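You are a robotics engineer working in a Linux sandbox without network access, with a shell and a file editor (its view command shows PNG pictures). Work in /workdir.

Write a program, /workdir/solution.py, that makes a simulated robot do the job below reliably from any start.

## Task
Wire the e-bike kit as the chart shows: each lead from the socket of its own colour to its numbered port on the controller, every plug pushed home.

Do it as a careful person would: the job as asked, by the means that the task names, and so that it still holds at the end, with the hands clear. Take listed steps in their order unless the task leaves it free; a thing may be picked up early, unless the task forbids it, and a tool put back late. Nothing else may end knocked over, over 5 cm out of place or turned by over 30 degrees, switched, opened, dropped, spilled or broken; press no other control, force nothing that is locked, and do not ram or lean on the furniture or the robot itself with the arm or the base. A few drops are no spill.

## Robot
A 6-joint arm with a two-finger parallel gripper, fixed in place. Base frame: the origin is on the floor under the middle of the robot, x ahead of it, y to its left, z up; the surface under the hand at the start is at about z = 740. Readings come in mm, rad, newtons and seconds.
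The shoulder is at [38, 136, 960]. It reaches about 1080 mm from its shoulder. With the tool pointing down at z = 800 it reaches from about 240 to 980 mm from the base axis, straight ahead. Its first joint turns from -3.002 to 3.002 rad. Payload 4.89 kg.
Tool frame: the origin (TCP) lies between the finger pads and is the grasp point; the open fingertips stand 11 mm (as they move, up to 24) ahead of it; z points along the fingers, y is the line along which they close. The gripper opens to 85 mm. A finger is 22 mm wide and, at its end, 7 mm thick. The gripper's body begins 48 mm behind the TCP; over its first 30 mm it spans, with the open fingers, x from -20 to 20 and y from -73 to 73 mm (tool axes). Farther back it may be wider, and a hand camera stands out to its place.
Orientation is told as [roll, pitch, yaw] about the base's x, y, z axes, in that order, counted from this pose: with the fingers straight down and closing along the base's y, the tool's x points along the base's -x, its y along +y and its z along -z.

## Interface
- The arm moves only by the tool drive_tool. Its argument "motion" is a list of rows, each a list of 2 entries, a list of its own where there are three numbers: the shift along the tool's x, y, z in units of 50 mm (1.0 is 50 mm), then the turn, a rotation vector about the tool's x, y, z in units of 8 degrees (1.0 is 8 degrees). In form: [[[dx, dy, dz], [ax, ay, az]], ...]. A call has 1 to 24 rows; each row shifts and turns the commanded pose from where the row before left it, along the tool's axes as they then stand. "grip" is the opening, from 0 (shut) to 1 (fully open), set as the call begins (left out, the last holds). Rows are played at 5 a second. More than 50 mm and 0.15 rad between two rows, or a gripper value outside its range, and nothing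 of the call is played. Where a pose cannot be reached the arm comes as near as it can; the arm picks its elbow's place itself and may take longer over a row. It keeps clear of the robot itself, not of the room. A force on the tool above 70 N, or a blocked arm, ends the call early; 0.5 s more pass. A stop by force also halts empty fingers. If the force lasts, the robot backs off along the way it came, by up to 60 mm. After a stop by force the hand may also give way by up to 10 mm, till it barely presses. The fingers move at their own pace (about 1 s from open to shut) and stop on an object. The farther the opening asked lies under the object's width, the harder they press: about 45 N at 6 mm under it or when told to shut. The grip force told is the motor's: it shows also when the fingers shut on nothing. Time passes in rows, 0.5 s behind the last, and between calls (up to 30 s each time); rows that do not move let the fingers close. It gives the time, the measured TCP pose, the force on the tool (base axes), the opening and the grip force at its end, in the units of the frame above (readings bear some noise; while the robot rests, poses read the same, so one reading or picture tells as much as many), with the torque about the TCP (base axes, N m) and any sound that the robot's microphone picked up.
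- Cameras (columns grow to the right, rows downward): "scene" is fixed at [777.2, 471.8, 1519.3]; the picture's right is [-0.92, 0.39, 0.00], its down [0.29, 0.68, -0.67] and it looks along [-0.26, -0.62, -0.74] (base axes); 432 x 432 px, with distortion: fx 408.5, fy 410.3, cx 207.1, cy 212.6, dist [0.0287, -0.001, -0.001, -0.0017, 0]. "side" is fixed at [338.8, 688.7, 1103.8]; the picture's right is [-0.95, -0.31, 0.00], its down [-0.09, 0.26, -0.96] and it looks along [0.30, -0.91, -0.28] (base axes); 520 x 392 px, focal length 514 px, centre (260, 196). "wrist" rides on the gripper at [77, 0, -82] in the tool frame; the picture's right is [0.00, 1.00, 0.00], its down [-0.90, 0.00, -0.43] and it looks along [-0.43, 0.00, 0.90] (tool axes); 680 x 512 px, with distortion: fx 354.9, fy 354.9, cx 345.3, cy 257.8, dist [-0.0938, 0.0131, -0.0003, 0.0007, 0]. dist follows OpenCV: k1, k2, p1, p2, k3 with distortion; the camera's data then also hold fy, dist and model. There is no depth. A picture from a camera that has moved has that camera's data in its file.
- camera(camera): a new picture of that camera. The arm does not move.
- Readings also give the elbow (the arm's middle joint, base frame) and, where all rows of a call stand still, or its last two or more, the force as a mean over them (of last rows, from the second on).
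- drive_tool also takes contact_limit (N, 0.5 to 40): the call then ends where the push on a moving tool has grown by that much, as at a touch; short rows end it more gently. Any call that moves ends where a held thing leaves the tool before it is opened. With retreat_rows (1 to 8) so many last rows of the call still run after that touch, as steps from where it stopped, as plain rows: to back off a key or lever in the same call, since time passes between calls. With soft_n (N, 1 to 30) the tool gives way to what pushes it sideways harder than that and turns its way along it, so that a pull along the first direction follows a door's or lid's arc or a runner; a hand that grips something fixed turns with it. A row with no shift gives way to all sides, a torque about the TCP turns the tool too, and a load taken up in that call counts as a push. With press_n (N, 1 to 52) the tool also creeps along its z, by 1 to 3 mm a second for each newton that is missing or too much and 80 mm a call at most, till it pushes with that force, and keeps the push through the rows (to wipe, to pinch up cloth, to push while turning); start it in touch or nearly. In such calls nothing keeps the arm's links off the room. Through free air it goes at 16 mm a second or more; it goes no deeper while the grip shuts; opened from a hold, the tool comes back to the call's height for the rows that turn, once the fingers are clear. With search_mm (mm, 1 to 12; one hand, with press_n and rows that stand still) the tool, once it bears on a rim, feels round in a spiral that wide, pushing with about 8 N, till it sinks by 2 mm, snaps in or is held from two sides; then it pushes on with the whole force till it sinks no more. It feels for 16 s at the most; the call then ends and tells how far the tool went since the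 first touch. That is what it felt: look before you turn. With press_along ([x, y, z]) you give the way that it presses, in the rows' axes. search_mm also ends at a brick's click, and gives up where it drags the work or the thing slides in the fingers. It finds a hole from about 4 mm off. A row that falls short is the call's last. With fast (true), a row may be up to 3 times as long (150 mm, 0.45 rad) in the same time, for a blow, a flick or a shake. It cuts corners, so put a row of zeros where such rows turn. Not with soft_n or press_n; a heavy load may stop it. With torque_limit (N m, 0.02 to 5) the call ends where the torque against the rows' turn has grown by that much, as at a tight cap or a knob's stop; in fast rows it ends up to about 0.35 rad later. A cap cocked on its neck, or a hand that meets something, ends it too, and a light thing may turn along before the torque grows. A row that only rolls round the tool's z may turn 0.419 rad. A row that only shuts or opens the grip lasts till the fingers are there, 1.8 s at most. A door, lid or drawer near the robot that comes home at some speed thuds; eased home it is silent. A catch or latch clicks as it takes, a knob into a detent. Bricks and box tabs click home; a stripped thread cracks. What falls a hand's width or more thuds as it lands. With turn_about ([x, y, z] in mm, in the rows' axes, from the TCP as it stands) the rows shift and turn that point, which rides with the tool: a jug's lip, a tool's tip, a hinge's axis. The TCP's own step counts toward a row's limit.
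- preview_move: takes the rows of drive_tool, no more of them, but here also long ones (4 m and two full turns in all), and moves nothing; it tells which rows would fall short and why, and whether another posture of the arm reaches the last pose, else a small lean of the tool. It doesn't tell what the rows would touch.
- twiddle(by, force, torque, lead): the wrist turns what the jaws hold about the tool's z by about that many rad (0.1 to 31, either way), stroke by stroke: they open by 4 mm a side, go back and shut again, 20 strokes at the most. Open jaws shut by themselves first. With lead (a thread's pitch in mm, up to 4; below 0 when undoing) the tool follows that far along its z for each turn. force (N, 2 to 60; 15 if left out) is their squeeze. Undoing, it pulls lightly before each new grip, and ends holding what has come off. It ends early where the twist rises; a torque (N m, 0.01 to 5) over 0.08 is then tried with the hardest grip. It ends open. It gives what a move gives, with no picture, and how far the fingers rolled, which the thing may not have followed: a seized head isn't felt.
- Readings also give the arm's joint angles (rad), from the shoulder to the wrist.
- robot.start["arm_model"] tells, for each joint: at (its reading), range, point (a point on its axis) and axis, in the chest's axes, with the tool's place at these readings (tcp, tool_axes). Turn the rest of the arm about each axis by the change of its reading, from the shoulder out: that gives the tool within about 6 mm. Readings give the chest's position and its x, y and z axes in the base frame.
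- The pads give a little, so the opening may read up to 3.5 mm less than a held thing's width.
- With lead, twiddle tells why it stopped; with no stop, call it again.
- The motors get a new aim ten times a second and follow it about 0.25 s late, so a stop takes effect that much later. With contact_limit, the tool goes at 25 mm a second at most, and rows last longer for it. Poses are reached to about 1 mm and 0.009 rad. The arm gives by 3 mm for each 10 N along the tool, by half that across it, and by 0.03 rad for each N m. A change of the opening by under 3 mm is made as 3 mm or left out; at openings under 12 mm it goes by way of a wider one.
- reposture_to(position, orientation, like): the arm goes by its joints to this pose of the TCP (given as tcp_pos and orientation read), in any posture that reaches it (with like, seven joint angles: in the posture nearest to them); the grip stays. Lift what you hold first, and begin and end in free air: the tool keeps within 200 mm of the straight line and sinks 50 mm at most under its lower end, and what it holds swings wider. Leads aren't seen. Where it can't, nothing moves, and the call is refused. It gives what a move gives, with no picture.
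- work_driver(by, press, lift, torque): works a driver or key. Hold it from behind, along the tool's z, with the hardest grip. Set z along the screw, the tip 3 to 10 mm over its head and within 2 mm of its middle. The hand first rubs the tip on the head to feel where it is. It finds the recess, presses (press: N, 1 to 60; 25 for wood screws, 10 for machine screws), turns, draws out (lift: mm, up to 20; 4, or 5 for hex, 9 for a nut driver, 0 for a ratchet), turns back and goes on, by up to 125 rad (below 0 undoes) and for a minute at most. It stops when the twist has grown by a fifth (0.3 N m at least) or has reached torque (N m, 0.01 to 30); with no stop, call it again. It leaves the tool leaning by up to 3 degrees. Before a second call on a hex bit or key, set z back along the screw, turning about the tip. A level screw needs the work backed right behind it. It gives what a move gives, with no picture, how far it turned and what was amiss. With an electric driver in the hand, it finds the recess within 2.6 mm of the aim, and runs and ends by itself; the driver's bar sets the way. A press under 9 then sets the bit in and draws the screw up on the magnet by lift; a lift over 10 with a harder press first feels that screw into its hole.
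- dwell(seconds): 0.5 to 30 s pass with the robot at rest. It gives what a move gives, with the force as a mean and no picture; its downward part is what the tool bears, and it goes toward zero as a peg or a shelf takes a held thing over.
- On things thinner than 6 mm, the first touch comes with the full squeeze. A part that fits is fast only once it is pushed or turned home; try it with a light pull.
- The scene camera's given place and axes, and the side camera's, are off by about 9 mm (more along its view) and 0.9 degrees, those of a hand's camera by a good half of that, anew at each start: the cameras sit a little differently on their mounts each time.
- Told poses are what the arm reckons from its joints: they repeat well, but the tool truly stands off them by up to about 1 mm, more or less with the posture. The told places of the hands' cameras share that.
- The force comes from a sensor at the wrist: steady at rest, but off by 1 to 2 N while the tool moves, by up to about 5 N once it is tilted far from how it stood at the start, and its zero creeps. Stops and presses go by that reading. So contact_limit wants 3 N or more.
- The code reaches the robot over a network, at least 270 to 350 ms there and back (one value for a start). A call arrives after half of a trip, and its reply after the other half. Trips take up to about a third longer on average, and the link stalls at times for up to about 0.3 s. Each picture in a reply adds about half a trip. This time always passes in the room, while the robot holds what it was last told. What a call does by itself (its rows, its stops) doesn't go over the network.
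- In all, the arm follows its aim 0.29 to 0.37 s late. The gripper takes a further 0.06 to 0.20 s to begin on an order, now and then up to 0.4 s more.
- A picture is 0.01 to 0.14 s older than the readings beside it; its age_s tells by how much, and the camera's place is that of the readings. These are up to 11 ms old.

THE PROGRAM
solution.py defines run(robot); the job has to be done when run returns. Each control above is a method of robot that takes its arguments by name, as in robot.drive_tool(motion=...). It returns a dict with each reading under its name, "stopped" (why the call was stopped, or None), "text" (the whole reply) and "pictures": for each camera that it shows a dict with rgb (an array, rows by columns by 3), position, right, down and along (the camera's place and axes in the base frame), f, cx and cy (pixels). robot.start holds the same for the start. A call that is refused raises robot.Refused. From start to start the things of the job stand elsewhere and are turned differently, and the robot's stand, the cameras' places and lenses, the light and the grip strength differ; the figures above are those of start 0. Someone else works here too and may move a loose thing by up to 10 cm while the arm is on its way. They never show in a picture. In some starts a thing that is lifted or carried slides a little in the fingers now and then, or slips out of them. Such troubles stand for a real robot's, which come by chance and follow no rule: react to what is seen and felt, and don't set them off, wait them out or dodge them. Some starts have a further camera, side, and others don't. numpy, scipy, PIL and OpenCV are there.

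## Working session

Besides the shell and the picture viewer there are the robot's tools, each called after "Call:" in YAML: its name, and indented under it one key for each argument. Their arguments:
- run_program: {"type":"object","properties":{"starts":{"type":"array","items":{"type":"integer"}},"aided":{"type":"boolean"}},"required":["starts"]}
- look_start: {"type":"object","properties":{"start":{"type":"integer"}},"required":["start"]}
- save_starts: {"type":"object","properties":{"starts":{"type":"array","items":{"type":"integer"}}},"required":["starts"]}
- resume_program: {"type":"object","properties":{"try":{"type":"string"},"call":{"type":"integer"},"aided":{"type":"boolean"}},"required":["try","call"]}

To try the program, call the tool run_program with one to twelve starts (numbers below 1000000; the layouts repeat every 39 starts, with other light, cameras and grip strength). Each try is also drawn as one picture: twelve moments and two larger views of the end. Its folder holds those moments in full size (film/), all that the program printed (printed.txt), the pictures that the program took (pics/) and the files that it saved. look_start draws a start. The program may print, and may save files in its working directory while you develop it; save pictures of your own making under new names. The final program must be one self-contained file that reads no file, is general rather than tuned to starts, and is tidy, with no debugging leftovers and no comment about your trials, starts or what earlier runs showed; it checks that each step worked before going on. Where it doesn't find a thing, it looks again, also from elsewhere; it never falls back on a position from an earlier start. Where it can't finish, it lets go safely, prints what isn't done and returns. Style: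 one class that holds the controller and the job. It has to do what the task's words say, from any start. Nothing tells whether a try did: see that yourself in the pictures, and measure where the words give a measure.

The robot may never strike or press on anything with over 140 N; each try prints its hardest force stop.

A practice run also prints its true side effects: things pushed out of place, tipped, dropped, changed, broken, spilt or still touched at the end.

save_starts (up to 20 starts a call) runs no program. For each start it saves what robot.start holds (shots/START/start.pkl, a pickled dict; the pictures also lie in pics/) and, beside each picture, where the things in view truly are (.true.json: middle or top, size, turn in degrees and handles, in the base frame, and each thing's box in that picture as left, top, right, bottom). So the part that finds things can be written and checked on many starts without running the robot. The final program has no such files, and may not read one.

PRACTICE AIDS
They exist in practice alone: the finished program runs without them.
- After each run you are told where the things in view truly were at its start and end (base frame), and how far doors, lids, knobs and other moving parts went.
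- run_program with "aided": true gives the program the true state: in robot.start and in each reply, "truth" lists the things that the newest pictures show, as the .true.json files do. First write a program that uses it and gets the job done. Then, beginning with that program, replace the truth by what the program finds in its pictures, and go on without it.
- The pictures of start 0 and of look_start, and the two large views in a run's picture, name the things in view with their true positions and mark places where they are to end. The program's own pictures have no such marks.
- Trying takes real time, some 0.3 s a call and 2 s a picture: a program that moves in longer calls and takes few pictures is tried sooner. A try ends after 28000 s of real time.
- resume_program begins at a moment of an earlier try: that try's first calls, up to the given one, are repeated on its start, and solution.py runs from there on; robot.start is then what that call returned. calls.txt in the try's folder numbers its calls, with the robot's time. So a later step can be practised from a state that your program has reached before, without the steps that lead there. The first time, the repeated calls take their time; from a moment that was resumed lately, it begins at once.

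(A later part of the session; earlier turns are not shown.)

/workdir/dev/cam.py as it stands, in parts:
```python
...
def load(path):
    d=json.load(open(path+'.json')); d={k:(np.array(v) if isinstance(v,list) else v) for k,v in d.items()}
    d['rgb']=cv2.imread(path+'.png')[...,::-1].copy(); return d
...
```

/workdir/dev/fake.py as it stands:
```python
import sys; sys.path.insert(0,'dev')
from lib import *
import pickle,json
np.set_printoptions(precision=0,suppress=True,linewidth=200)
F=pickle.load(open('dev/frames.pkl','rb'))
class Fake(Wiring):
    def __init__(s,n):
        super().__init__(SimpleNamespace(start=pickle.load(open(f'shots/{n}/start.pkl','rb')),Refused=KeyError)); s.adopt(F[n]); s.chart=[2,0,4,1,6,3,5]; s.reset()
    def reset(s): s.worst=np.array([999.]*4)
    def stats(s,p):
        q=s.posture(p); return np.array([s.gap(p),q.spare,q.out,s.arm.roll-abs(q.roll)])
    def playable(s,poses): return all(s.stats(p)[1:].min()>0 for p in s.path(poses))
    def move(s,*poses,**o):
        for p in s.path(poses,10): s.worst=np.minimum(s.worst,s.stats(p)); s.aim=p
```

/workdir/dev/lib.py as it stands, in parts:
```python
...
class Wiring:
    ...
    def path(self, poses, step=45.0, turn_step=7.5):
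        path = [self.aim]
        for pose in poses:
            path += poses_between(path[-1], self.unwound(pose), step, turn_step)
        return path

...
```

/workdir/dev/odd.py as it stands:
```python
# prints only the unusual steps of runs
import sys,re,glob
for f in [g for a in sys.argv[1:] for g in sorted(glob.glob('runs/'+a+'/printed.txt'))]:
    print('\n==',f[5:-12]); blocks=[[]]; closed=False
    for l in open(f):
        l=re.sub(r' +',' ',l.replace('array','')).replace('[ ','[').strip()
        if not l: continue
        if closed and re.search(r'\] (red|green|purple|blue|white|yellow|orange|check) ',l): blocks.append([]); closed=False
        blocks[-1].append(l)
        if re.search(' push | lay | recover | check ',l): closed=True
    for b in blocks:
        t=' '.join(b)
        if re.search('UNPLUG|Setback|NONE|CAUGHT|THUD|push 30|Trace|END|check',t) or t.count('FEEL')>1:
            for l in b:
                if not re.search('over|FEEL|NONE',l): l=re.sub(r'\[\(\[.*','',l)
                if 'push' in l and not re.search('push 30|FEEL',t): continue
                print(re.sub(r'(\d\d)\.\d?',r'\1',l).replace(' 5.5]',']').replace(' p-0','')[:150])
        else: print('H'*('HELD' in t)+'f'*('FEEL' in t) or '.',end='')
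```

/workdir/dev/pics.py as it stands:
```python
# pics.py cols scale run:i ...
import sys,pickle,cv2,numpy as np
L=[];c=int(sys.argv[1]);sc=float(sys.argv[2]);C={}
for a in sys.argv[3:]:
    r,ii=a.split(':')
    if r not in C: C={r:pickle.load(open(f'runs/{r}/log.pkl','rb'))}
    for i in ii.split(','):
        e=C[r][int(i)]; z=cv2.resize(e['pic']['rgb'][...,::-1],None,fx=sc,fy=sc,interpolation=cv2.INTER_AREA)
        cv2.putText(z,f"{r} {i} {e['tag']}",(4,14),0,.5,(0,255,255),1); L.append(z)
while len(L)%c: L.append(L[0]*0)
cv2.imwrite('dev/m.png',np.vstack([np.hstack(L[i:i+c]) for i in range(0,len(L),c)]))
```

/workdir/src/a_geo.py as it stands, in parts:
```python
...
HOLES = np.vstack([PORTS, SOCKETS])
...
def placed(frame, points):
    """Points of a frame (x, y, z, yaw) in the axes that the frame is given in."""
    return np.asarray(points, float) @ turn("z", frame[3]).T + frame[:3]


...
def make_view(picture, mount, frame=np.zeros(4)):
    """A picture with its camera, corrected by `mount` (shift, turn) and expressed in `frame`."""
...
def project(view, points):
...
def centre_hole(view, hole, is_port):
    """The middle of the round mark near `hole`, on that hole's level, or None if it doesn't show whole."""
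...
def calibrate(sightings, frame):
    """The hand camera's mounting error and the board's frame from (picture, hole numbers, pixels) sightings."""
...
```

View /workdir/dev/m.png

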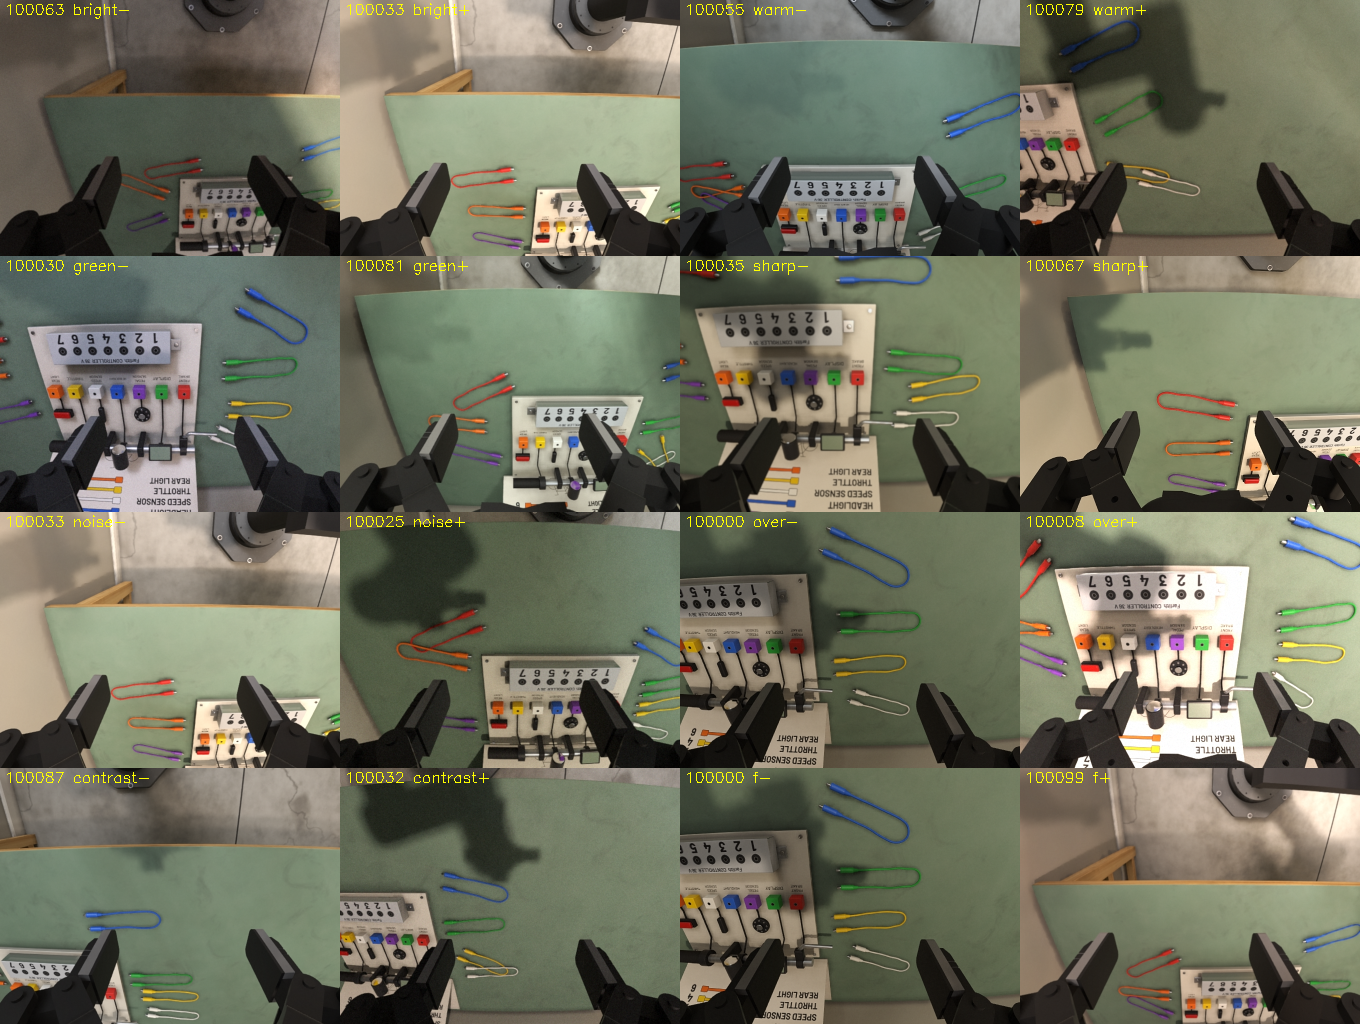

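Call:
run_program:
  starts: [100063,100033,100073,100079,100030,100035,100053,100025,100008,100032,100029,100094]
  aided: true

```text
start 100063: the program ran to its end; ended at 951 s after 403 calls; force stops 0; side effects: none; picture: runs/028_start100063/film.png
truly, at the start (base frame, mm): red lead middle [663.0, -317.0, 743.0]; red plug middle [621.0, -229.0, 746.0], turned 14.0 degrees; red plug middle [660.0, -220.0, 746.0], turned 14.0 degrees; green lead middle [795.0, 247.0, 743.0]; green plug middle [782.0, 151.0, 746.0], turned 4.0 degrees; green plug middle [821.0, 154.0, 746.0], turned 4.0 degrees; purple lead middle [936.0, -419.0, 743.0]; purple plug middle [871.0, -346.0, 746.0], turned 31.0 degrees; purple plug middle [906.0, -326.0, 746.0], turned 31.0 degrees; blue lead middle [570.0, 226.0, 743.0]; blue plug middle [582.0, 129.0, 746.0], turned 20.0 degrees; blue plug middle [619.0, 142.0, 746.0], turned 20.0 degrees; white lead middle [952.0, 297.0, 743.0]; white plug middle [970.0, 202.0, 746.0], turned 23.0 degrees; white plug middle [1007.0, 217.0, 746.0], turned 23.0 degrees; yellow lead middle [856.0, 319.0, 743.0]
truly, at the end (base frame, mm): red lead middle [769.0, 46.0, 848.0]; red plug middle [842.0, 76.0, 788.0], turned 124.0 degrees; red plug middle [737.0, -48.0, 800.0], turned -10.0 degrees; green lead middle [801.0, 51.0, 873.0]; green plug middle [737.0, 16.0, 800.0], turned 171.0 degrees; green plug middle [842.0, 24.0, 788.0], turned -75.0 degrees; purple lead middle [782.0, -29.0, 850.0]; purple plug middle [842.0, -28.0, 788.0], turned 125.0 degrees; purple plug middle [737.0, -112.0, 800.0], turned -10.0 degrees; blue lead middle [821.0, -18.0, 848.0]; blue plug middle [737.0, -16.0, 800.0], turned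 170.0 degrees; blue plug middle [842.0, -80.0, 788.0], turned -100.0 degrees; white lead middle [781.0, -118.0, 840.0]; white plug middle [842.0, -131.0, 788.0], turned -93.0 degrees; white plug middle [737.0, -176.0, 800.0], turned -169.0 degrees; yellow lead middle [819.0, -108.0, 864.0]

start 100033: the program ran to its end; ended at 910 s after 394 calls; force stops 0; side effects: none; picture: runs/028_start100033/film.png
truly, at the start (base frame, mm): red lead middle [563.0, -549.0, 743.0]; red plug middle [525.0, -459.0, 746.0], turned 11.0 degrees; red plug middle [564.0, -452.0, 746.0], turned 11.0 degrees; green lead middle [648.0, 203.0, 743.0]; green plug middle [682.0, 108.0, 746.0], turned 30.0 degrees; green plug middle [706.0, 133.0, 746.0], turned 24.0 degrees; purple lead middle [842.0, -517.0, 743.0]; purple plug middle [847.0, -420.0, 746.0], turned -14.0 degrees; purple plug middle [886.0, -430.0, 746.0], turned -14.0 degrees; blue lead middle [539.0, 194.0, 743.0]; blue plug middle [497.0, 106.0, 746.0], turned -13.0 degrees; blue plug middle [536.0, 97.0, 746.0], turned -13.0 degrees; white lead middle [846.0, 215.0, 743.0]; white plug middle [844.0, 118.0, 746.0], turned 11.0 degrees; white plug middle [883.0, 125.0, 746.0], turned 11.0 degrees; yellow lead middle [740.0, 216.0, 743.0]
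truly, at the end (base frame, mm): red lead middle [670.0, -54.0, 848.0]; red plug middle [742.0, -24.0, 788.0], turned 124.0 degrees; red plug middle [637.0, -148.0, 800.0], turned -10.0 degrees; green lead middle [703.0, -49.0, 873.0]; green plug middle [638.0, -84.0, 800.0], turned 169.0 degrees; green plug middle [742.0, -76.0, 788.0], turned -75.0 degrees; purple lead middle [683.0, -131.0, 850.0]; purple plug middle [742.0, -128.0, 788.0], turned 150.0 degrees; purple plug middle [638.0, -212.0, 800.0], turned -10.0 degrees; blue lead middle [721.0, -117.0, 851.0]; blue plug middle [637.0, -116.0, 800.0], turned 171.0 degrees; blue plug middle [742.0, -180.0, 788.0], turned -100.0 degrees; white lead middle [682.0, -219.0, 842.0]; white plug middle [742.0, -232.0, 788.0], turned -92.0 degrees; white plug middle [637.0, -276.0, 800.0], turned -170.0 degrees; yellow lead middle [719.0, -213.0, 868.0]

start 100073: the program ran to its end; ended at 950 s after 412 calls; force stops 0; side effects: none; picture: runs/028_start100073/film.png
truly, at the start (base frame, mm): red lead middle [477.0, -357.0, 743.0]; red plug middle [509.0, -265.0, 746.0], turned -31.0 degrees; red plug middle [543.0, -285.0, 746.0], turned -31.0 degrees; green lead middle [666.0, 344.0, 743.0]; green plug middle [636.0, 252.0, 746.0], turned -6.0 degrees; green plug middle [675.0, 247.0, 746.0], turned 40.0 degrees; purple lead middle [831.0, -368.0, 743.0]; purple plug middle [772.0, -291.0, 746.0], turned 26.0 degrees; purple plug middle [808.0, -274.0, 746.0], turned 26.0 degrees; blue lead middle [474.0, 203.0, 743.0]; blue plug middle [437.0, 114.0, 746.0], turned -10.0 degrees; blue plug middle [476.0, 106.0, 746.0], turned -10.0 degrees; white lead middle [822.0, 389.0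, 743.0]; white plug middle [811.0, 294.0, 746.0], turned 4.0 degrees; white plug middle [848.0, 293.0, 746.0], turned 8.0 degrees; yellow lead middle [700.0, 315.0, 746.0]
truly, at the end (base frame, mm): red lead middle [620.0, 96.0, 848.0]; red plug middle [692.0, 127.0, 788.0], turned 121.0 degrees; red plug middle [587.0, 2.0, 800.0], turned -10.0 degrees; green lead middle [651.0, 104.0, 872.0]; green plug middle [587.0, 66.0, 800.0], turned 171.0 degrees; green plug middle [692.0, 74.0, 788.0], turned -75.0 degrees; purple lead middle [632.0, 20.0, 853.0]; purple plug middle [692.0, 22.0, 788.0], turned 127.0 degrees; purple plug middle [587.0, -61.0, 801.0], turned -10.0 degrees; blue lead middle [665.0, 32.0, 866.0]; blue plug middle [587.0, 34.0, 800.0], turned 170.0 degrees; blue plug middle [692.0, -29.0, 788.0], turned -75.0 degrees; white lead middle [632.0, -67.0, 842.0]; white plug middle [692.0, -81.0, 788.0], turned -92.0 degrees; white plug middle [587.0, -126.0, 800.0], turned -169.0 degrees; yellow lead middle [666.0, -61.0, 869.0]

start 100079: the program ran to its end; ended at 1128 s after 479 calls; force stops 0; side effects: none; picture: runs/028_start100079/film.png
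truly, at the start (base frame, mm): red lead middle [584.0, -581.0, 744.0]; red plug middle [523.0, -506.0, 746.0], turned 26.0 degrees; red plug middle [557.0, -487.0, 746.0], turned 16.0 degrees; green lead middle [658.0, 104.0, 743.0]; green plug middle [682.0, 10.0, 746.0], turned 27.0 degrees; green plug middle [718.0, 27.0, 746.0], turned 27.0 degrees; purple lead middle [850.0, -600.0, 743.0]; purple plug middle [798.0, -518.0, 746.0], turned 21.0 degrees; purple plug middle [836.0, -504.0, 746.0], turned 21.0 degrees; blue lead middle [506.0, 65.0, 743.0]; blue plug middle [519.0, -31.0, 746.0], turned 21.0 degrees; blue plug middle [557.0, -17.0, 746.0], turned 21.0 degrees; white lead middle [898.0, 191.0, 744.0]; white plug middle [843.0, 110.0, 746.0], turned -111.0 degrees; white plug middle [885.0, 93.0, 746.0], turned -17.0 degrees; yellow lead middle [852.0, 103.0, 743.0]
truly, at the end (base frame, mm): red lead middle [668.0, -103.0, 846.0]; red plug middle [742.0, -74.0, 788.0], turned 123.0 degrees; red plug middle [637.0, -198.0, 800.0], turned -10.0 degrees; green lead middle [700.0, -95.0, 871.0]; green plug middle [637.0, -134.0, 800.0], turned 171.0 degrees; green plug middle [742.0, -126.0, 788.0], turned -73.0 degrees; purple lead middle [681.0, -180.0, 849.0]; purple plug middle [742.0, -177.0, 788.0], turned 147.0 degrees; purple plug middle [637.0, -262.0, 800.0], turned -9.0 degrees; blue lead middle [715.0, -187.0, 819.0]; blue plug middle [637.0, -166.0, 800.0], turned 170.0 degrees; blue plug middle [742.0, -230.0, 788.0], turned -100.0 degrees; white lead middle [682.0, -268.0, 846.0]; white plug middle [742.0, -282.0, 788.0], turned -122.0 degrees; white plug middle [637.0, -326.0, 800.0], turned -169.0 degrees; yellow lead middle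 [714.0, -261.0, 869.0]

start 100030: the program ran to its end; ended at 967 s after 427 calls; force stops 0; side effects: none; picture: runs/028_start100030/film.png
truly, at the start (base frame, mm): red lead middle [555.0, -604.0, 743.0]; red plug middle [527.0, -511.0, 746.0], turned 6.0 degrees; red plug middle [566.0, -508.0, 746.0], turned 6.0 degrees; green lead middle [638.0, 132.0, 743.0]; green plug middle [625.0, 36.0, 746.0], turned 5.0 degrees; green plug middle [665.0, 38.0, 746.0], turned 5.0 degrees; purple lead middle [782.0, -586.0, 743.0]; purple plug middle [738.0, -500.0, 746.0], turned 16.0 degrees; purple plug middle [776.0, -489.0, 746.0], turned 16.0 degrees; blue lead middle [538.0, 142.0, 743.0]; blue plug middle [480.0, 63.0, 746.0], turned -23.0 degrees; blue plug middle [517.0, 47.0, 746.0], turned -23.0 degrees; white lead middle [881.0, 115.0, 743.0]; white plug middle [819.0, 40.0, 746.0], turned -27.0 degrees; white plug middle [854.0, 22.0, 746.0], turned -27.0 degrees; yellow lead middle [760.0, 158.0, 743.0]
truly, at the end (base frame, mm): red lead middle [620.0, -104.0, 849.0]; red plug middle [692.0, -74.0, 788.0], turned 123.0 degrees; red plug middle [587.0, -198.0, 800.0], turned -10.0 degrees; green lead middle [650.0, -96.0, 871.0]; green plug middle [587.0, -134.0, 800.0], turned 171.0 degrees; green plug middle [692.0, -126.0, 788.0], turned -64.0 degrees; purple lead middle [633.0, -180.0, 851.0]; purple plug middle [692.0, -178.0, 788.0], turned 124.0 degrees; purple plug middle [588.0, -262.0, 800.0], turned -9.0 degrees; blue lead middle [671.0, -165.0, 852.0]; blue plug middle [587.0, -166.0, 800.0], turned 170.0 degrees; blue plug middle [692.0, -229.0, 788.0], turned -100.0 degrees; white lead middle [635.0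, -267.0, 848.0]; white plug middle [692.0, -282.0, 788.0], turned -90.0 degrees; white plug middle [588.0, -326.0, 800.0], turned -169.0 degrees; yellow lead middle [667.0, -261.0, 867.0]

start 100035: the program ran to its end; ended at 904 s after 381 calls; force stops 0; side effects: none; picture: runs/028_start100035/film.png
truly, at the start (base frame, mm): red lead middle [392.0, -414.0, 743.0]; red plug middle [387.0, -317.0, 746.0], turned -8.0 degrees; red plug middle [426.0, -323.0, 746.0], turned -8.0 degrees; green lead middle [617.0, 155.0, 743.0]; green plug middle [589.0, 62.0, 746.0], turned -4.0 degrees; green plug middle [629.0, 59.0, 746.0], turned -4.0 degrees; purple lead middle [681.0, -532.0, 743.0]; purple plug middle [669.0, -436.0, 746.0], turned -4.0 degrees; purple plug middle [708.0, -439.0, 746.0], turned -4.0 degrees; blue lead middle [425.0, 48.0, 743.0]; blue plug middle [408.0, -47.0, 746.0], turned 2.0 degrees; blue plug middle [448.0, -46.0, 746.0], turned 2.0 degrees; white lead middle [771.0, 188.0, 743.0]; white plug middle [749.0, 93.0, 746.0], turned -1.0 degrees; white plug middle [789.0, 92.0, 746.0], turned -1.0 degrees; yellow lead middle [671.0, 217.0, 743.0]
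truly, at the end (base frame, mm): red lead middle [568.0, -54.0, 847.0]; red plug middle [642.0, -24.0, 788.0], turned 121.0 degrees; red plug middle [537.0, -148.0, 800.0], turned -9.0 degrees; green lead middle [599.0, -46.0, 872.0]; green plug middle [537.0, -84.0, 800.0], turned 171.0 degrees; green plug middle [642.0, -76.0, 788.0], turned -75.0 degrees; purple lead middle [581.0, -129.0, 849.0]; purple plug middle [642.0, -128.0, 788.0], turned 123.0 degrees; purple plug middle [537.0, -212.0, 800.0], turned -9.0 degrees; blue lead middle [620.0, -115.0, 846.0]; blue plug middle [537.0, -116.0, 800.0], turned 171.0 degrees; blue plug middle [642.0, -180.0, 788.0], turned -99.0 degrees; white lead middle [580.0, -217.0, 841.0]; white plug middle [642.0, -231.0, 788.0], turned -88.0 degrees; white plug middle [537.0, -276.0, 800.0], turned -168.0 degrees; yellow lead middle [619.0, -209.0, 867.0]

start 100053: the program ran to its end; ended at 909 s after 382 calls; force stops 0; side effects: none; picture: runs/028_start100053/film.png
truly, at the start (base frame, mm): red lead middle [557.0, -560.0, 743.0]; red plug middle [538.0, -465.0, 746.0], turned 0.0 degrees; red plug middle [578.0, -465.0, 746.0], turned 0.0 degrees; green lead middle [700.0, 171.0, 743.0]; green plug middle [680.0, 76.0, 746.0], turned 0.0 degrees; green plug middle [720.0, 76.0, 746.0], turned 1.0 degrees; purple lead middle [798.0, -531.0, 743.0]; purple plug middle [824.0, -438.0, 746.0], turned -27.0 degrees; purple plug middle [860.0, -456.0, 746.0], turned -27.0 degrees; blue lead middle [603.0, 187.0, 743.0]; blue plug middle [576.0, 94.0, 746.0], turned -3.0 degrees; blue plug middle [616.0, 91.0, 746.0], turned -3.0 degrees; white lead middle [936.0, 159.0, 743.0]; white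 plug middle [861.0, 97.0, 746.0], turned -39.0 degrees; white plug middle [892.0, 72.0, 746.0], turned -38.0 degrees; yellow lead middle [811.0, 211.0, 743.0]
truly, at the end (base frame, mm): red lead middle [670.0, -54.0, 848.0]; red plug middle [742.0, -24.0, 788.0], turned 121.0 degrees; red plug middle [637.0, -148.0, 800.0], turned -11.0 degrees; green lead middle [702.0, -47.0, 872.0]; green plug middle [637.0, -84.0, 800.0], turned 170.0 degrees; green plug middle [742.0, -76.0, 788.0], turned -77.0 degrees; purple lead middle [683.0, -130.0, 849.0]; purple plug middle [742.0, -128.0, 788.0], turned 126.0 degrees; purple plug middle [637.0, -212.0, 800.0], turned -10.0 degrees; blue lead middle [723.0, -117.0, 849.0]; blue plug middle [638.0, -116.0, 800.0], turned 170.0 degrees; blue plug middle [742.0, -180.0, 788.0], turned -100.0 degrees; white lead middle [685.0, -218.0, 848.0]; white plug middle [742.0, -232.0, 788.0], turned -84.0 degrees; white plug middle [637.0, -276.0, 800.0], turned -168.0 degrees; yellow lead middle [719.0, -211.0, 866.0]

start 100025: the program ran to its end; ended at 926 s after 409 calls; force stops 0; side effects: none; picture: runs/028_start100025/film.png
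truly, at the start (base frame, mm): red lead middle [495.0, -474.0, 743.0]; red plug middle [441.0, -393.0, 746.0], turned 23.0 degrees; red plug middle [478.0, -377.0, 746.0], turned 20.0 degrees; green lead middle [634.0, 171.0, 743.0]; green plug middle [630.0, 73.0, 746.0], turned 10.0 degrees; green plug middle [669.0, 80.0, 746.0], turned 10.0 degrees; purple lead middle [778.0, -521.0, 743.0]; purple plug middle [766.0, -425.0, 746.0], turned -4.0 degrees; purple plug middle [806.0, -428.0, 746.0], turned -4.0 degrees; blue lead middle [536.0, 101.0, 743.0]; blue plug middle [479.0, 23.0, 746.0], turned -23.0 degrees; blue plug middle [515.0, 6.0, 746.0], turned -23.0 degrees; white lead middle [848.0, 173.0, 743.0]; white plug middle [795.0, 91.0, 746.0], turned -21.0 degrees; white plug middle [832.0, 77.0, 746.0], turned -21.0 degrees; yellow lead middle [716.0, 181.0, 743.0]
truly, at the end (base frame, mm): red lead middle [619.0, -54.0, 848.0]; red plug middle [692.0, -24.0, 788.0], turned 123.0 degrees; red plug middle [587.0, -148.0, 800.0], turned -9.0 degrees; green lead middle [651.0, -48.0, 872.0]; green plug middle [587.0, -84.0, 800.0], turned 171.0 degrees; green plug middle [692.0, -76.0, 788.0], turned -74.0 degrees; purple lead middle [633.0, -132.0, 851.0]; purple plug middle [692.0, -129.0, 788.0], turned 140.0 degrees; purple plug middle [587.0, -212.0, 800.0], turned -10.0 degrees; blue lead middle [672.0, -120.0, 851.0]; blue plug middle [588.0, -116.0, 801.0], turned 170.0 degrees; blue plug middle [692.0, -180.0, 788.0], turned -91.0 degrees; white lead middle [632.0, -218.0, 842.0]; white plug middle [692.0, -232.0, 788.0], turned -94.0 degrees; white plug middle [587.0, -276.0, 800.0], turned -169.0 degrees; yellow lead middle [669.0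, -210.0, 865.0]

start 100008: the program ran to its end; ended at 1208 s after 524 calls; force stops 0; side effects: none; picture: runs/028_start100008/film.png
truly, at the start (base frame, mm): red lead middle [518.0, -480.0, 743.0]; red plug middle [448.0, -407.0, 746.0], turned 38.0 degrees; red plug middle [483.0, -395.0, 746.0], turned 36.0 degrees; green lead middle [584.0, 203.0, 743.0]; green plug middle [578.0, 106.0, 746.0], turned 9.0 degrees; green plug middle [618.0, 112.0, 746.0], turned 9.0 degrees; purple lead middle [687.0, -529.0, 743.0]; purple plug middle [705.0, -434.0, 746.0], turned -22.0 degrees; purple plug middle [742.0, -449.0, 746.0], turned -22.0 degrees; blue lead middle [451.0, 186.0, 743.0]; blue plug middle [410.0, 98.0, 746.0], turned -12.0 degrees; blue plug middle [449.0, 89.0, 746.0], turned -12.0 degrees; white lead middle [814.0, 188.0, 743.0]; white plug middle [744.0, 121.0, 746.0], turned -34.0 degrees; white plug middle [777.0, 98.0, 746.0], turned -34.0 degrees; yellow lead middle [681.0, 218.0, 743.0]
truly, at the end (base frame, mm): red lead middle [568.0, -54.0, 847.0]; red plug middle [642.0, -24.0, 788.0], turned 123.0 degrees; red plug middle [537.0, -148.0, 800.0], turned -9.0 degrees; green lead middle [599.0, -47.0, 872.0]; green plug middle [537.0, -84.0, 800.0], turned 172.0 degrees; green plug middle [642.0, -75.0, 788.0], turned -72.0 degrees; purple lead middle [582.0, -129.0, 849.0]; purple plug middle [642.0, -127.0, 788.0], turned 144.0 degrees; purple plug middle [537.0, -212.0, 800.0], turned -9.0 degrees; blue lead middle [620.0, -114.0, 849.0]; blue plug middle [537.0, -116.0, 800.0], turned 171.0 degrees; blue plug middle [642.0, -179.0, 788.0], turned -100.0 degrees; white lead middle [579.0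, -216.0, 833.0]; white plug middle [642.0, -231.0, 788.0], turned -79.0 degrees; white plug middle [538.0, -276.0, 800.0], turned -168.0 degrees; yellow lead middle [621.0, -206.0, 861.0]

start 100032: the program ran to its end; ended at 1287 s after 513 calls; force stops 0; side effects: none; picture: runs/028_start100032/film.png
truly, at the start (base frame, mm): red lead middle [571.0, -517.0, 743.0]; red plug middle [529.0, -429.0, 746.0], turned 15.0 degrees; red plug middle [568.0, -419.0, 746.0], turned 15.0 degrees; green lead middle [700.0, 157.0, 743.0]; green plug middle [687.0, 61.0, 746.0], turned 5.0 degrees; green plug middle [727.0, 64.0, 746.0], turned 5.0 degrees; purple lead middle [735.0, -545.0, 743.0]; purple plug middle [770.0, -455.0, 746.0], turned -32.0 degrees; purple plug middle [804.0, -476.0, 746.0], turned -32.0 degrees; blue lead middle [586.0, 172.0, 743.0]; blue plug middle [542.0, 85.0, 746.0], turned -14.0 degrees; blue plug middle [581.0, 75.0, 746.0], turned -14.0 degrees; white lead middle [893.0, 200.0, 744.0]; white plug middle [874.0, 105.0, 746.0], turned -28.0 degrees; white plug middle [916.0, 104.0, 746.0], turned 2.0 degrees; yellow lead middle [865.0, 175.0, 743.0]
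truly, at the end (base frame, mm): red lead middle [726.0, -95.0, 813.0]; red plug middle [637.0, -148.0, 800.0], turned 12.0 degrees; red plug middle [742.0, -24.0, 788.0], turned -34.0 degrees; green lead middle [695.0, -42.0, 864.0]; green plug middle [637.0, -84.0, 800.0], turned 172.0 degrees; green plug middle [742.0, -77.0, 789.0], turned -54.0 degrees; purple lead middle [685.0, -137.0, 852.0]; purple plug middle [742.0, -128.0, 788.0], turned 144.0 degrees; purple plug middle [637.0, -212.0, 800.0], turned -8.0 degrees; blue lead middle [692.0, -164.0, 825.0]; blue plug middle [637.0, -116.0, 800.0], turned 172.0 degrees; blue plug middle [742.0, -180.0, 788.0], turned -88.0 degrees; white lead middle [680.0, -218.0, 842.0]; white plug middle [742.0, -232.0, 789.0], turned -80.0 degrees; white plug middle [638.0, -276.0, 800.0], turned -168.0 degrees; yellow lead middle [719.0, -208.0, 863.0]

start 100029: the program ran to its end; ended at 908 s after 405 calls; force stops 0; side effects: none; picture: runs/028_start100029/film.png
truly, at the start (base frame, mm): red lead middle [525.0, -358.0, 743.0]; red plug middle [493.0, -266.0, 746.0], turned 8.0 degrees; red plug middle [533.0, -261.0, 746.0], turned 8.0 degrees; green lead middle [635.0, 336.0, 743.0]; green plug middle [626.0, 239.0, 746.0], turned 7.0 degrees; green plug middle [666.0, 244.0, 746.0], turned 7.0 degrees; purple lead middle [736.0, -430.0, 743.0]; purple plug middle [706.0, -338.0, 746.0], turned 7.0 degrees; purple plug middle [746.0, -333.0, 746.0], turned 7.0 degrees; blue lead middle [563.0, 298.0, 743.0]; blue plug middle [495.0, 228.0, 746.0], turned -31.0 degrees; blue plug middle [529.0, 207.0, 746.0], turned -31.0 degrees; white lead middle [840.0, 344.0, 743.0]; white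 plug middle [813.0, 251.0, 746.0], turned -4.0 degrees; white plug middle [853.0, 248.0, 746.0], turned -4.0 degrees; yellow lead middle [756.0, 352.0, 743.0]
truly, at the end (base frame, mm): red lead middle [618.0, 97.0, 847.0]; red plug middle [692.0, 127.0, 788.0], turned 126.0 degrees; red plug middle [587.0, 2.0, 800.0], turned -10.0 degrees; green lead middle [649.0, 104.0, 872.0]; green plug middle [587.0, 66.0, 800.0], turned 171.0 degrees; green plug middle [692.0, 75.0, 788.0], turned -58.0 degrees; purple lead middle [632.0, 21.0, 849.0]; purple plug middle [692.0, 23.0, 789.0], turned 127.0 degrees; purple plug middle [587.0, -62.0, 800.0], turned -10.0 degrees; blue lead middle [670.0, 37.0, 845.0]; blue plug middle [587.0, 34.0, 800.0], turned 171.0 degrees; blue plug middle [692.0, -29.0, 789.0], turned -99.0 degrees; white lead middle [630.0, -66.0, 841.0]; white plug middle [692.0, -81.0, 789.0], turned -107.0 degrees; white plug middle [587.0, -126.0, 800.0], turned -169.0 degrees; yellow lead middle [670.0, -58.0, 865.0]

start 100094: the program ran to its end; ended at 1190 s after 508 calls; force stops 0; side effects: none; picture: runs/028_start100094/film.png
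truly, at the start (base frame, mm): red lead middle [624.0, -623.0, 743.0]; red plug middle [588.0, -532.0, 746.0], turned 10.0 degrees; red plug middle [628.0, -526.0, 746.0], turned 10.0 degrees; green lead middle [670.0, 156.0, 743.0]; green plug middle [682.0, 59.0, 746.0], turned 19.0 degrees; green plug middle [719.0, 72.0, 746.0], turned 19.0 degrees; purple lead middle [739.0, -582.0, 744.0]; purple plug middle [776.0, -493.0, 746.0], turned 148.0 degrees; purple plug middle [809.0, -514.0, 746.0], turned 129.0 degrees; blue lead middle [451.0, 111.0, 743.0]; blue plug middle [468.0, 15.0, 746.0], turned 23.0 degrees; blue plug middle [505.0, 30.0, 746.0], turned 23.0 degrees; white lead middle [849.0, 121.0, 743.0]; white plug middle [854.0, 21.0, 746.0], turned 33.0 degrees; white plug middle [888.0, 42.0, 746.0], turned 31.0 degrees; yellow lead middle [800.0, 171.0, 743.0]
truly, at the end (base frame, mm): red lead middle [670.0, -104.0, 848.0]; red plug middle [742.0, -74.0, 788.0], turned 124.0 degrees; red plug middle [637.0, -198.0, 800.0], turned -9.0 degrees; green lead middle [701.0, -97.0, 873.0]; green plug middle [638.0, -134.0, 800.0], turned 171.0 degrees; green plug middle [742.0, -125.0, 788.0], turned -76.0 degrees; purple lead middle [683.0, -179.0, 849.0]; purple plug middle [742.0, -178.0, 788.0], turned 145.0 degrees; purple plug middle [638.0, -262.0, 800.0], turned -9.0 degrees; blue lead middle [721.0, -163.0, 853.0]; blue plug middle [637.0, -166.0, 800.0], turned 171.0 degrees; blue plug middle [742.0, -229.0, 788.0], turned -99.0 degrees; white lead middle [723.0, -320.0, 811.0]; white plug middle [742.0, -282.0, 788.0], turned -94.0 degrees; white plug middle [638.0, -326.0, 800.0], turned -169.0 degrees; yellow lead middle [720.0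, -261.0, 867.0]
```

```bash
cd /workdir; cp -r src dev/src_028; python3 dev/odd.py '028_*' | grep -v 'check 14\|END 14' | cut -c1-170; grep -c 'All seven' runs/028_*/printed.txt | tr '\n' ' '; grep -c FEEL runs/028_*/printed.txt | cut -d: -f2 | tr '\n' ' '
```

```text
== 028_start100008
.........f..[759 p47] orange [89 -266] h88 s0.96 c1 [16 0] [72 -267] h79 s0.94 c-1 [0 17] 23
Setback: the fingers met something beside the plug.
[770 p48] recover [91 -239 30 88 -0.2 -0.1] 13
H.[915 p55] orange [-67 -131 8.6] h175 p17 s0.93 c-1 10
[915 p55] UNPLUG 5
[936 p56] out 11
[936 p56] lay [-125 -60]
.[1033 p63] orange [-74 -131 7.6] h172 p17 s0.91 c-1 10
[1033 p63] UNPLUG 5
[1054 p64] out 12
[1054 p64] lay [-125 -60]
All seven leads are wired.

== 028_start100025
All seven leads are wired.

== 028_start100029
All seven leads are wired.

== 028_start100030
All seven leads are wired.

== 028_start100032
[43 p7] [636 -180 740 0.9] [-3.7 -5.4 -3.6] [2 0 4 1 6 3 5]
[65 p11] red [-111 -247] h104 s0.95 c-1 [-72 -237] h104 s0.94 c1 22 
[82 p11] held [-69 -253 72 104 55 0.2] [8.6 0. 42] 34 11 c 1
[98 p12] over 2 170 [([-117, -47, 12], 63), ([0, 32, 77], 5)]
[102 p12] push 16 True depth 1.0 [-0.2 -0.2] [1.4, -1.8, 2.9] False 
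[120 p12] FEEL 2.5 [-2.5 -1.1 6.1] [([-116, -46, 12], 64), ([3, 33, 65], 4)]
[123 p12] push 21 True depth 13 [1.4 -0.4] [0.5, -1.7, 0.8] False 
[126 p12] push 26 True depth 13 [1.4 -0.5] [0.1, -1.4, 2.2] False 
[130 p12] push 30 True depth 14 [1.7 -0.3] [0.4, -1.0, 2.4] False 
Setback: the plug did not go home.
[130 p13] recover [-12 35 71 170 -36 -0.4] 11
[132 p13] lay [-125 -60]
f[257 p20] red [-86 118 10] h-152 p11 s0.95 c1 9 
[272 p20] held [-81 120 78 183 28 -0. ] [14 0. 34] 48 12 c -1
[284 p21] over 7 290 [([1, 33, 60], 1), ([105, 160, 65], 5)]
[289 p21] push 16 True depth 0.6 [1.1 -1. ] [1.5, 1.0, 0.2] False 
[298 p21] FEEL 2.5 [-0.9 -0.2 3.8] it sank and bears agai [([1, 33, 60], 1), ([107, 158, 54], 9)]
[298 p21] STOPTEXT stopped in row 5: it sank and bears again, or is held from two sides; the commanded pose is now the measured one {'still': 4, 'pres
[301 p21] push 21 True depth 5.8 [0.9 0.2] [0.6, 1.8, 0.7] False 
[304 p21] push 26 True depth 9.4 [0.8 -0.7] [0.7, 1.3, -2.1] False 
[306 p21] push 30 True depth 9.4 [0.9 -0.5] [0.4, 1.1, 1.6] False 
Setback: the plug did not go home.
[306 p22] recover [113 139 58 290 -48 -0.3] 11
[309 p22] lay [-125 -60]
f.[485 p32] green [-108 33 14] h171 p23 s0.82 c-1 14 
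[501 p32] held [-103 32 83 170 24 0. ] [14 0. 36] 43 12 c 1
[512 p33] over 8 260 [([2, 97, 60], 2), ([106, 106, 67], 4)]
[517 p33] push 16 True depth 0.8 [0.2 -0.9] [-0.2, 0.1, 1.2] False 
[534 p33] FEEL 2.5 [-1.7 -3.7 2.4] [([2, 97, 60], 2), ([108, 109, 56], 22)]
[540 p33] FEEL 7 [1.2 -4.4 6.5] it sank and bears agai [([2, 97, 60], 2), ([108, 113, 49], 24)]
[545 p33] push 21 True depth 11 [0.3 -0.5] [0.5, 1.1, 2.4] False 
[548 p33] push 26 True depth 11 [0.8 -0.6] [-0.3, 1.3, 4.5] False 
[551 p33] push 30 True depth 11 [0.9 -0.7] [-0.2, 1.6, 4.2] False 
Setback: the plug did not go home.
[551 p34] recover [103 91 58 260 -43 0.2] 11
[553 p34] lay [-125 -60]
[583 p36] green [-63 31 14] h127 p35 s0.77 c-1 8 
[598 p38] green [-63 29 15] h123 p33 s0.93 c-1 23 
[618 p38] held [-64 20 84 144 17 21] [12 0. 40 ] 35 11 c 1
[630 p39] over 8 260 [([3, 97, 60], 1), ([106, 102, 66], 7)]
[635 p39] push 16 True depth 1.7 [0.4 -0.6] [0.2, -0.6, 0.8] False 
[643 p39] FEEL 2.5 [-0.8 2.1 3.9] it sank and bears agai [([3, 97, 60], 1), ([107, 101, 54], 7)]
[646 p39] push 21 True depth 6.4 [0.7 0.2] [0.7, 0.0, 1.3] False 
[648 p39] push 26 True depth 7.0 [0.5 0.1] [1.2, 0.5, 1.2] False 
[652 p39] push 30 True depth 14 [0.7 -0.9] [0.1, 0.6, 3.0] True 
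[655 p39] push 21 True depth 14 [0.6 -0.8] [0.2, 0.2, 1.1] False 
All seven leads are wired.

== 028_start100033
.f.[250 p20] green [-106 21 13] h173 p27 s0.97 c-1 12 
[265 p20] held [-102 20 82 173 20 0. ] [14 0. 37] 43 12 c 1
[276 p21] over 8 260 [([0, 96, 60], 2), ([105, 103, 64], 1)]
[296 p21] CAUGHT [94 49 229 259 -0.1 -0.4] [0.0, -0.1, 0.2]
.......f.[849 p50] orange [-112 12 11] h-171 p25 s0.99 c1 13
[864 p50] held [-107 13 80 188 22 0. ] [13 0. 37] 42 11 c -1
[874 p51] over 13 260
[895 p51] CAUGHT [94 -210 224 260 -1. -0.2] [0.7, -0.3, 0.4]
All seven leads are wired.

== 028_start100035
All seven leads are wired.

== 028_start100053
All seven leads are wired.

== 028_start100063
All seven leads are wired.

== 028_start100073
All seven leads are wired.

== 028_start100079
All seven leads are wired.

== 028_start100094
....[296 p23] purple [169 -284] h56 s1.00 c1 [136 -264] h58 s1.00 c-1 20 [6] 
[305 p25] orange [55 -269] h75 s0.99 c1 [26 -273] h111 s0.96 c-1 17 [2]
Setback: the fingers met something beside the plug.
[318 p26] recover [28 -276 31 111 -0.1 -0.2] 19
........HH.[1018 p63] orange [-67 -134 9.2] h173 p14 s0.92 c-1 14
[1018 p63] UNPLUG 5
[1038 p64] out 11
[1038 p64] lay [-125 -60]
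All seven leads are wired.
runs/028_start100008/printed.txt:1 runs/028_start100025/printed.txt:1 runs/028_start100029/printed.txt:1 runs/028_start100030/printed.txt:1 runs/028_start100032/printed.txt:1 runs/028_start100033/printed.txt:1 runs/028_start100035/printed.txt:1 runs/028_start100053/printed.txt:1 runs/028_start100063/printed.txt:1 runs/028_start100073/printed.txt:1 runs/028_start100079/printed.txt:1 runs/028_start100094/printed.txt:1 1 0 0 0 8 2 0 0 0 0 0 0 
```

```bash
cd /workdir && cat > dev/t_cal2.py <<'E'
from fake import *
import glob,os
np.set_printoptions(precision=1,suppress=True,linewidth=200)
D=pickle.load(open('dev/cal.pkl','rb')) if os.path.exists('dev/cal.pkl') else {}
for f in [g for a in sys.argv[1:] for g in sorted(glob.glob('runs/'+a))]:
    L=pickle.load(open(f+'/log.pkl','rb')); mount,frame=L[-1]['mount'],L[-1]['frame']; S={}
    if len(L)<12: continue
    for i,e in enumerate(L[:11]):
        v=make_view(e['pic'],mount); H=[centre_hole(v,h,j<7) for j,h in enumerate(placed(frame,HOLES))]; n=[j for j,h in enumerate(H) if h is not None]
        if len(n)>2: S[i]=({k:(x if k!='rgb' else None) for k,x in e['pic'].items()},n,project(v,np.array([H[j] for j in n])))
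    true=np.array([537.2+50*round((frame[0]-537)/50),-80+50*round((frame[1]+80)/50),740,0]); D[f[5:]]=(S,true,mount,frame)
    m2,f2,ms=calibrate(list(S.values()),frame)
    print(f[5:].ljust(16),frame-true,f2-true,round(ms,2),'feel',open(f+'/printed.txt').read().count('FEEL'),{i:len(s[1]) for i,s in S.items() if not 0<i<6})
pickle.dump(D,open('dev/cal.pkl','wb'))
E
python3 dev/t_cal2.py '019_*' '022_*' '028_*'
```

```text
019_start1001    [-0.2 -0.1 -0.1 -0.2] [-0.2 -0.3 -0.6  0. ] 0.18 feel 0 {0: 7, 7: 6, 8: 5}
019_start12012   [ 0.2 -0.7  0.7  0.5] [ 0.2 -0.3  0.1  0. ] 0.26 feel 0 {0: 7, 7: 5, 8: 5, 10: 3}
019_start2345    [-0.6 -0.7  1.   0.4] [-0.6 -0.4  0.4 -0.1] 0.15 feel 0 {0: 9, 7: 5, 8: 4}
019_start30303   [-0.6 -0.4  0.4  0.5] [-0.6  0.   0.3  0. ] 0.17 feel 0 {0: 13, 7: 12, 8: 10, 10: 3}
019_start45678   [-0.6 -0.3  0.6  0.3] [-0.6 -0.1  0.1  0. ] 0.21 feel 0 {0: 7, 7: 8, 8: 4}
019_start5170    [0.  0.4 0.9 0.2] [0.  0.5 0.5 0. ] 0.15 feel 0 {0: 14, 7: 9, 8: 9}
019_start7777    [-0.3 -0.9  1.   0.7] [-0.3 -0.4  0.6  0. ] 0.21 feel 1 {0: 13, 7: 10, 8: 7, 10: 6}
019_start91234   [ 0.   0.4 -0.4  0. ] [-0.   0.4 -0.8  0.1] 0.2 feel 0 {0: 7, 7: 6, 8: 4}
022_start1178    [-0.1  0.8  0.6 -0. ] [-0.1  0.7 -0.1  0.1] 0.22 feel 0 {0: 8, 7: 8, 8: 6}
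022_start1570    [-0.7 -0.2  0.8  0.3] [-0.7 -0.   0.1  0. ] 0.12 feel 0 {0: 7, 7: 4, 8: 4}
022_start1961    [ 0.8 -1.1 -0.1  1.1] [ 0.8 -0.3 -0.7  0.2] 0.32 feel 6 {0: 7}
022_start2352    [0.1 0.2 0.  0.4] [ 0.1  0.4 -0.3  0.1] 0.19 feel 2 {0: 7, 7: 5, 8: 5, 10: 4}
022_start2744    [-0.3 -0.1  0.7  0.1] [-0.4 -0.1  0.2  0. ] 0.23 feel 0 {0: 7, 7: 5, 8: 4, 10: 5}
022_start3135    [-0.8  0.5  1.   0.2] [-0.8  0.5  0.6  0.1] 0.12 feel 0 {0: 14, 7: 12, 8: 9}
022_start3919    [-0.1 -0.8  1.5  0.5] [-0.1 -0.4  0.6  0. ] 0.21 feel 0 {0: 7, 7: 5, 8: 5}
022_start396     [ 0.2  0.5 -0.1  0.3] [ 0.2  0.7 -0.7  0.1] 0.21 feel 0 {0: 13, 7: 11, 8: 8}
022_start4311    [-0.4 -0.   1.6 -0.1] [-0.4 -0.2  0.9 -0. ] 0.17 feel 0 {0: 13, 7: 10, 8: 7}
022_start4703    [-0.2 -0.4  0.9  0.2] [-0.2 -0.2  0.1 -0.1] 0.22 feel 0 {0: 9, 7: 12, 8: 10}
022_start787     [0.7 0.4 0.8 0. ] [0.7 0.4 0.6 0.1] 0.34 feel 0 {0: 9, 7: 8, 8: 6, 10: 4}
028_start100008  [-0.5 -0.3  1.2  0.6] [-0.6  0.1  0.5  0. ] 0.25 feel 1 {0: 10, 7: 6, 8: 8, 10: 4}
028_start100025  [-0.5 -0.2 -0.5  0.2] [-0.4 -0.1 -0.8  0. ] 0.21 feel 0 {0: 7, 7: 6, 8: 4, 10: 4}
028_start100029  [-0.6  0.5  0.8  0.4] [-0.6  0.8  0.2  0.1] 0.18 feel 0 {0: 13, 7: 12, 8: 8}
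028_start100030  [0.2 0.1 0.5 0.2] [0.2 0.2 0.2 0. ] 0.18 feel 0 {0: 7, 7: 5, 8: 4}
028_start100032  [-1.2 -0.8  0.2  0.9] [-1.2 -0.5  0.1  0.6] 0.23 feel 8 {0: 7}
028_start100033  [ 0.8  0.2 -0.3 -0.3] [ 0.8 -0.1 -0.5  0.1] 0.24 feel 2 {0: 7, 7: 6, 8: 5}
028_start100035  [-1.1 -0.5  2.2  0.4] [-1.  -0.2  1.2 -0. ] 0.18 feel 0 {0: 4, 7: 3, 8: 4}
028_start100053  [ 0.   1.  -0.4 -0.2] [ 0.   0.8 -0.3  0.1] 0.26 feel 0 {0: 5, 7: 4, 8: 4}
028_start100063  [-0.3  1.4 -1.3  0.3] [-0.4  1.6 -1.3  0.1] 0.2 feel 0 {0: 7, 7: 6, 8: 4, 10: 5}
028_start100073  [-0.4  0.8  0.9  0.1] [-0.3  0.9  0.6  0. ] 0.17 feel 0 {0: 13, 7: 8, 8: 9}
028_start100079  [-1.3 -0.   0.6  0.2] [-1.3  0.1  0.1 -0. ] 0.24 feel 0 {0: 8, 7: 5, 8: 4}
028_start100094  [ 0.1 -0.2  0.6  0.4] [0.1 0.1 0.2 0. ] 0.18 feel 0 {0: 7, 7: 7, 8: 4}
```

```bash
cd /workdir && python3 dev/pics.py 4 0.6 028_start100008:45,47 028_start100094:23,25 022_start1961:13,15 022_start4703:37,39 022_start396:35,37,38,40
```

```text
(no output)
```

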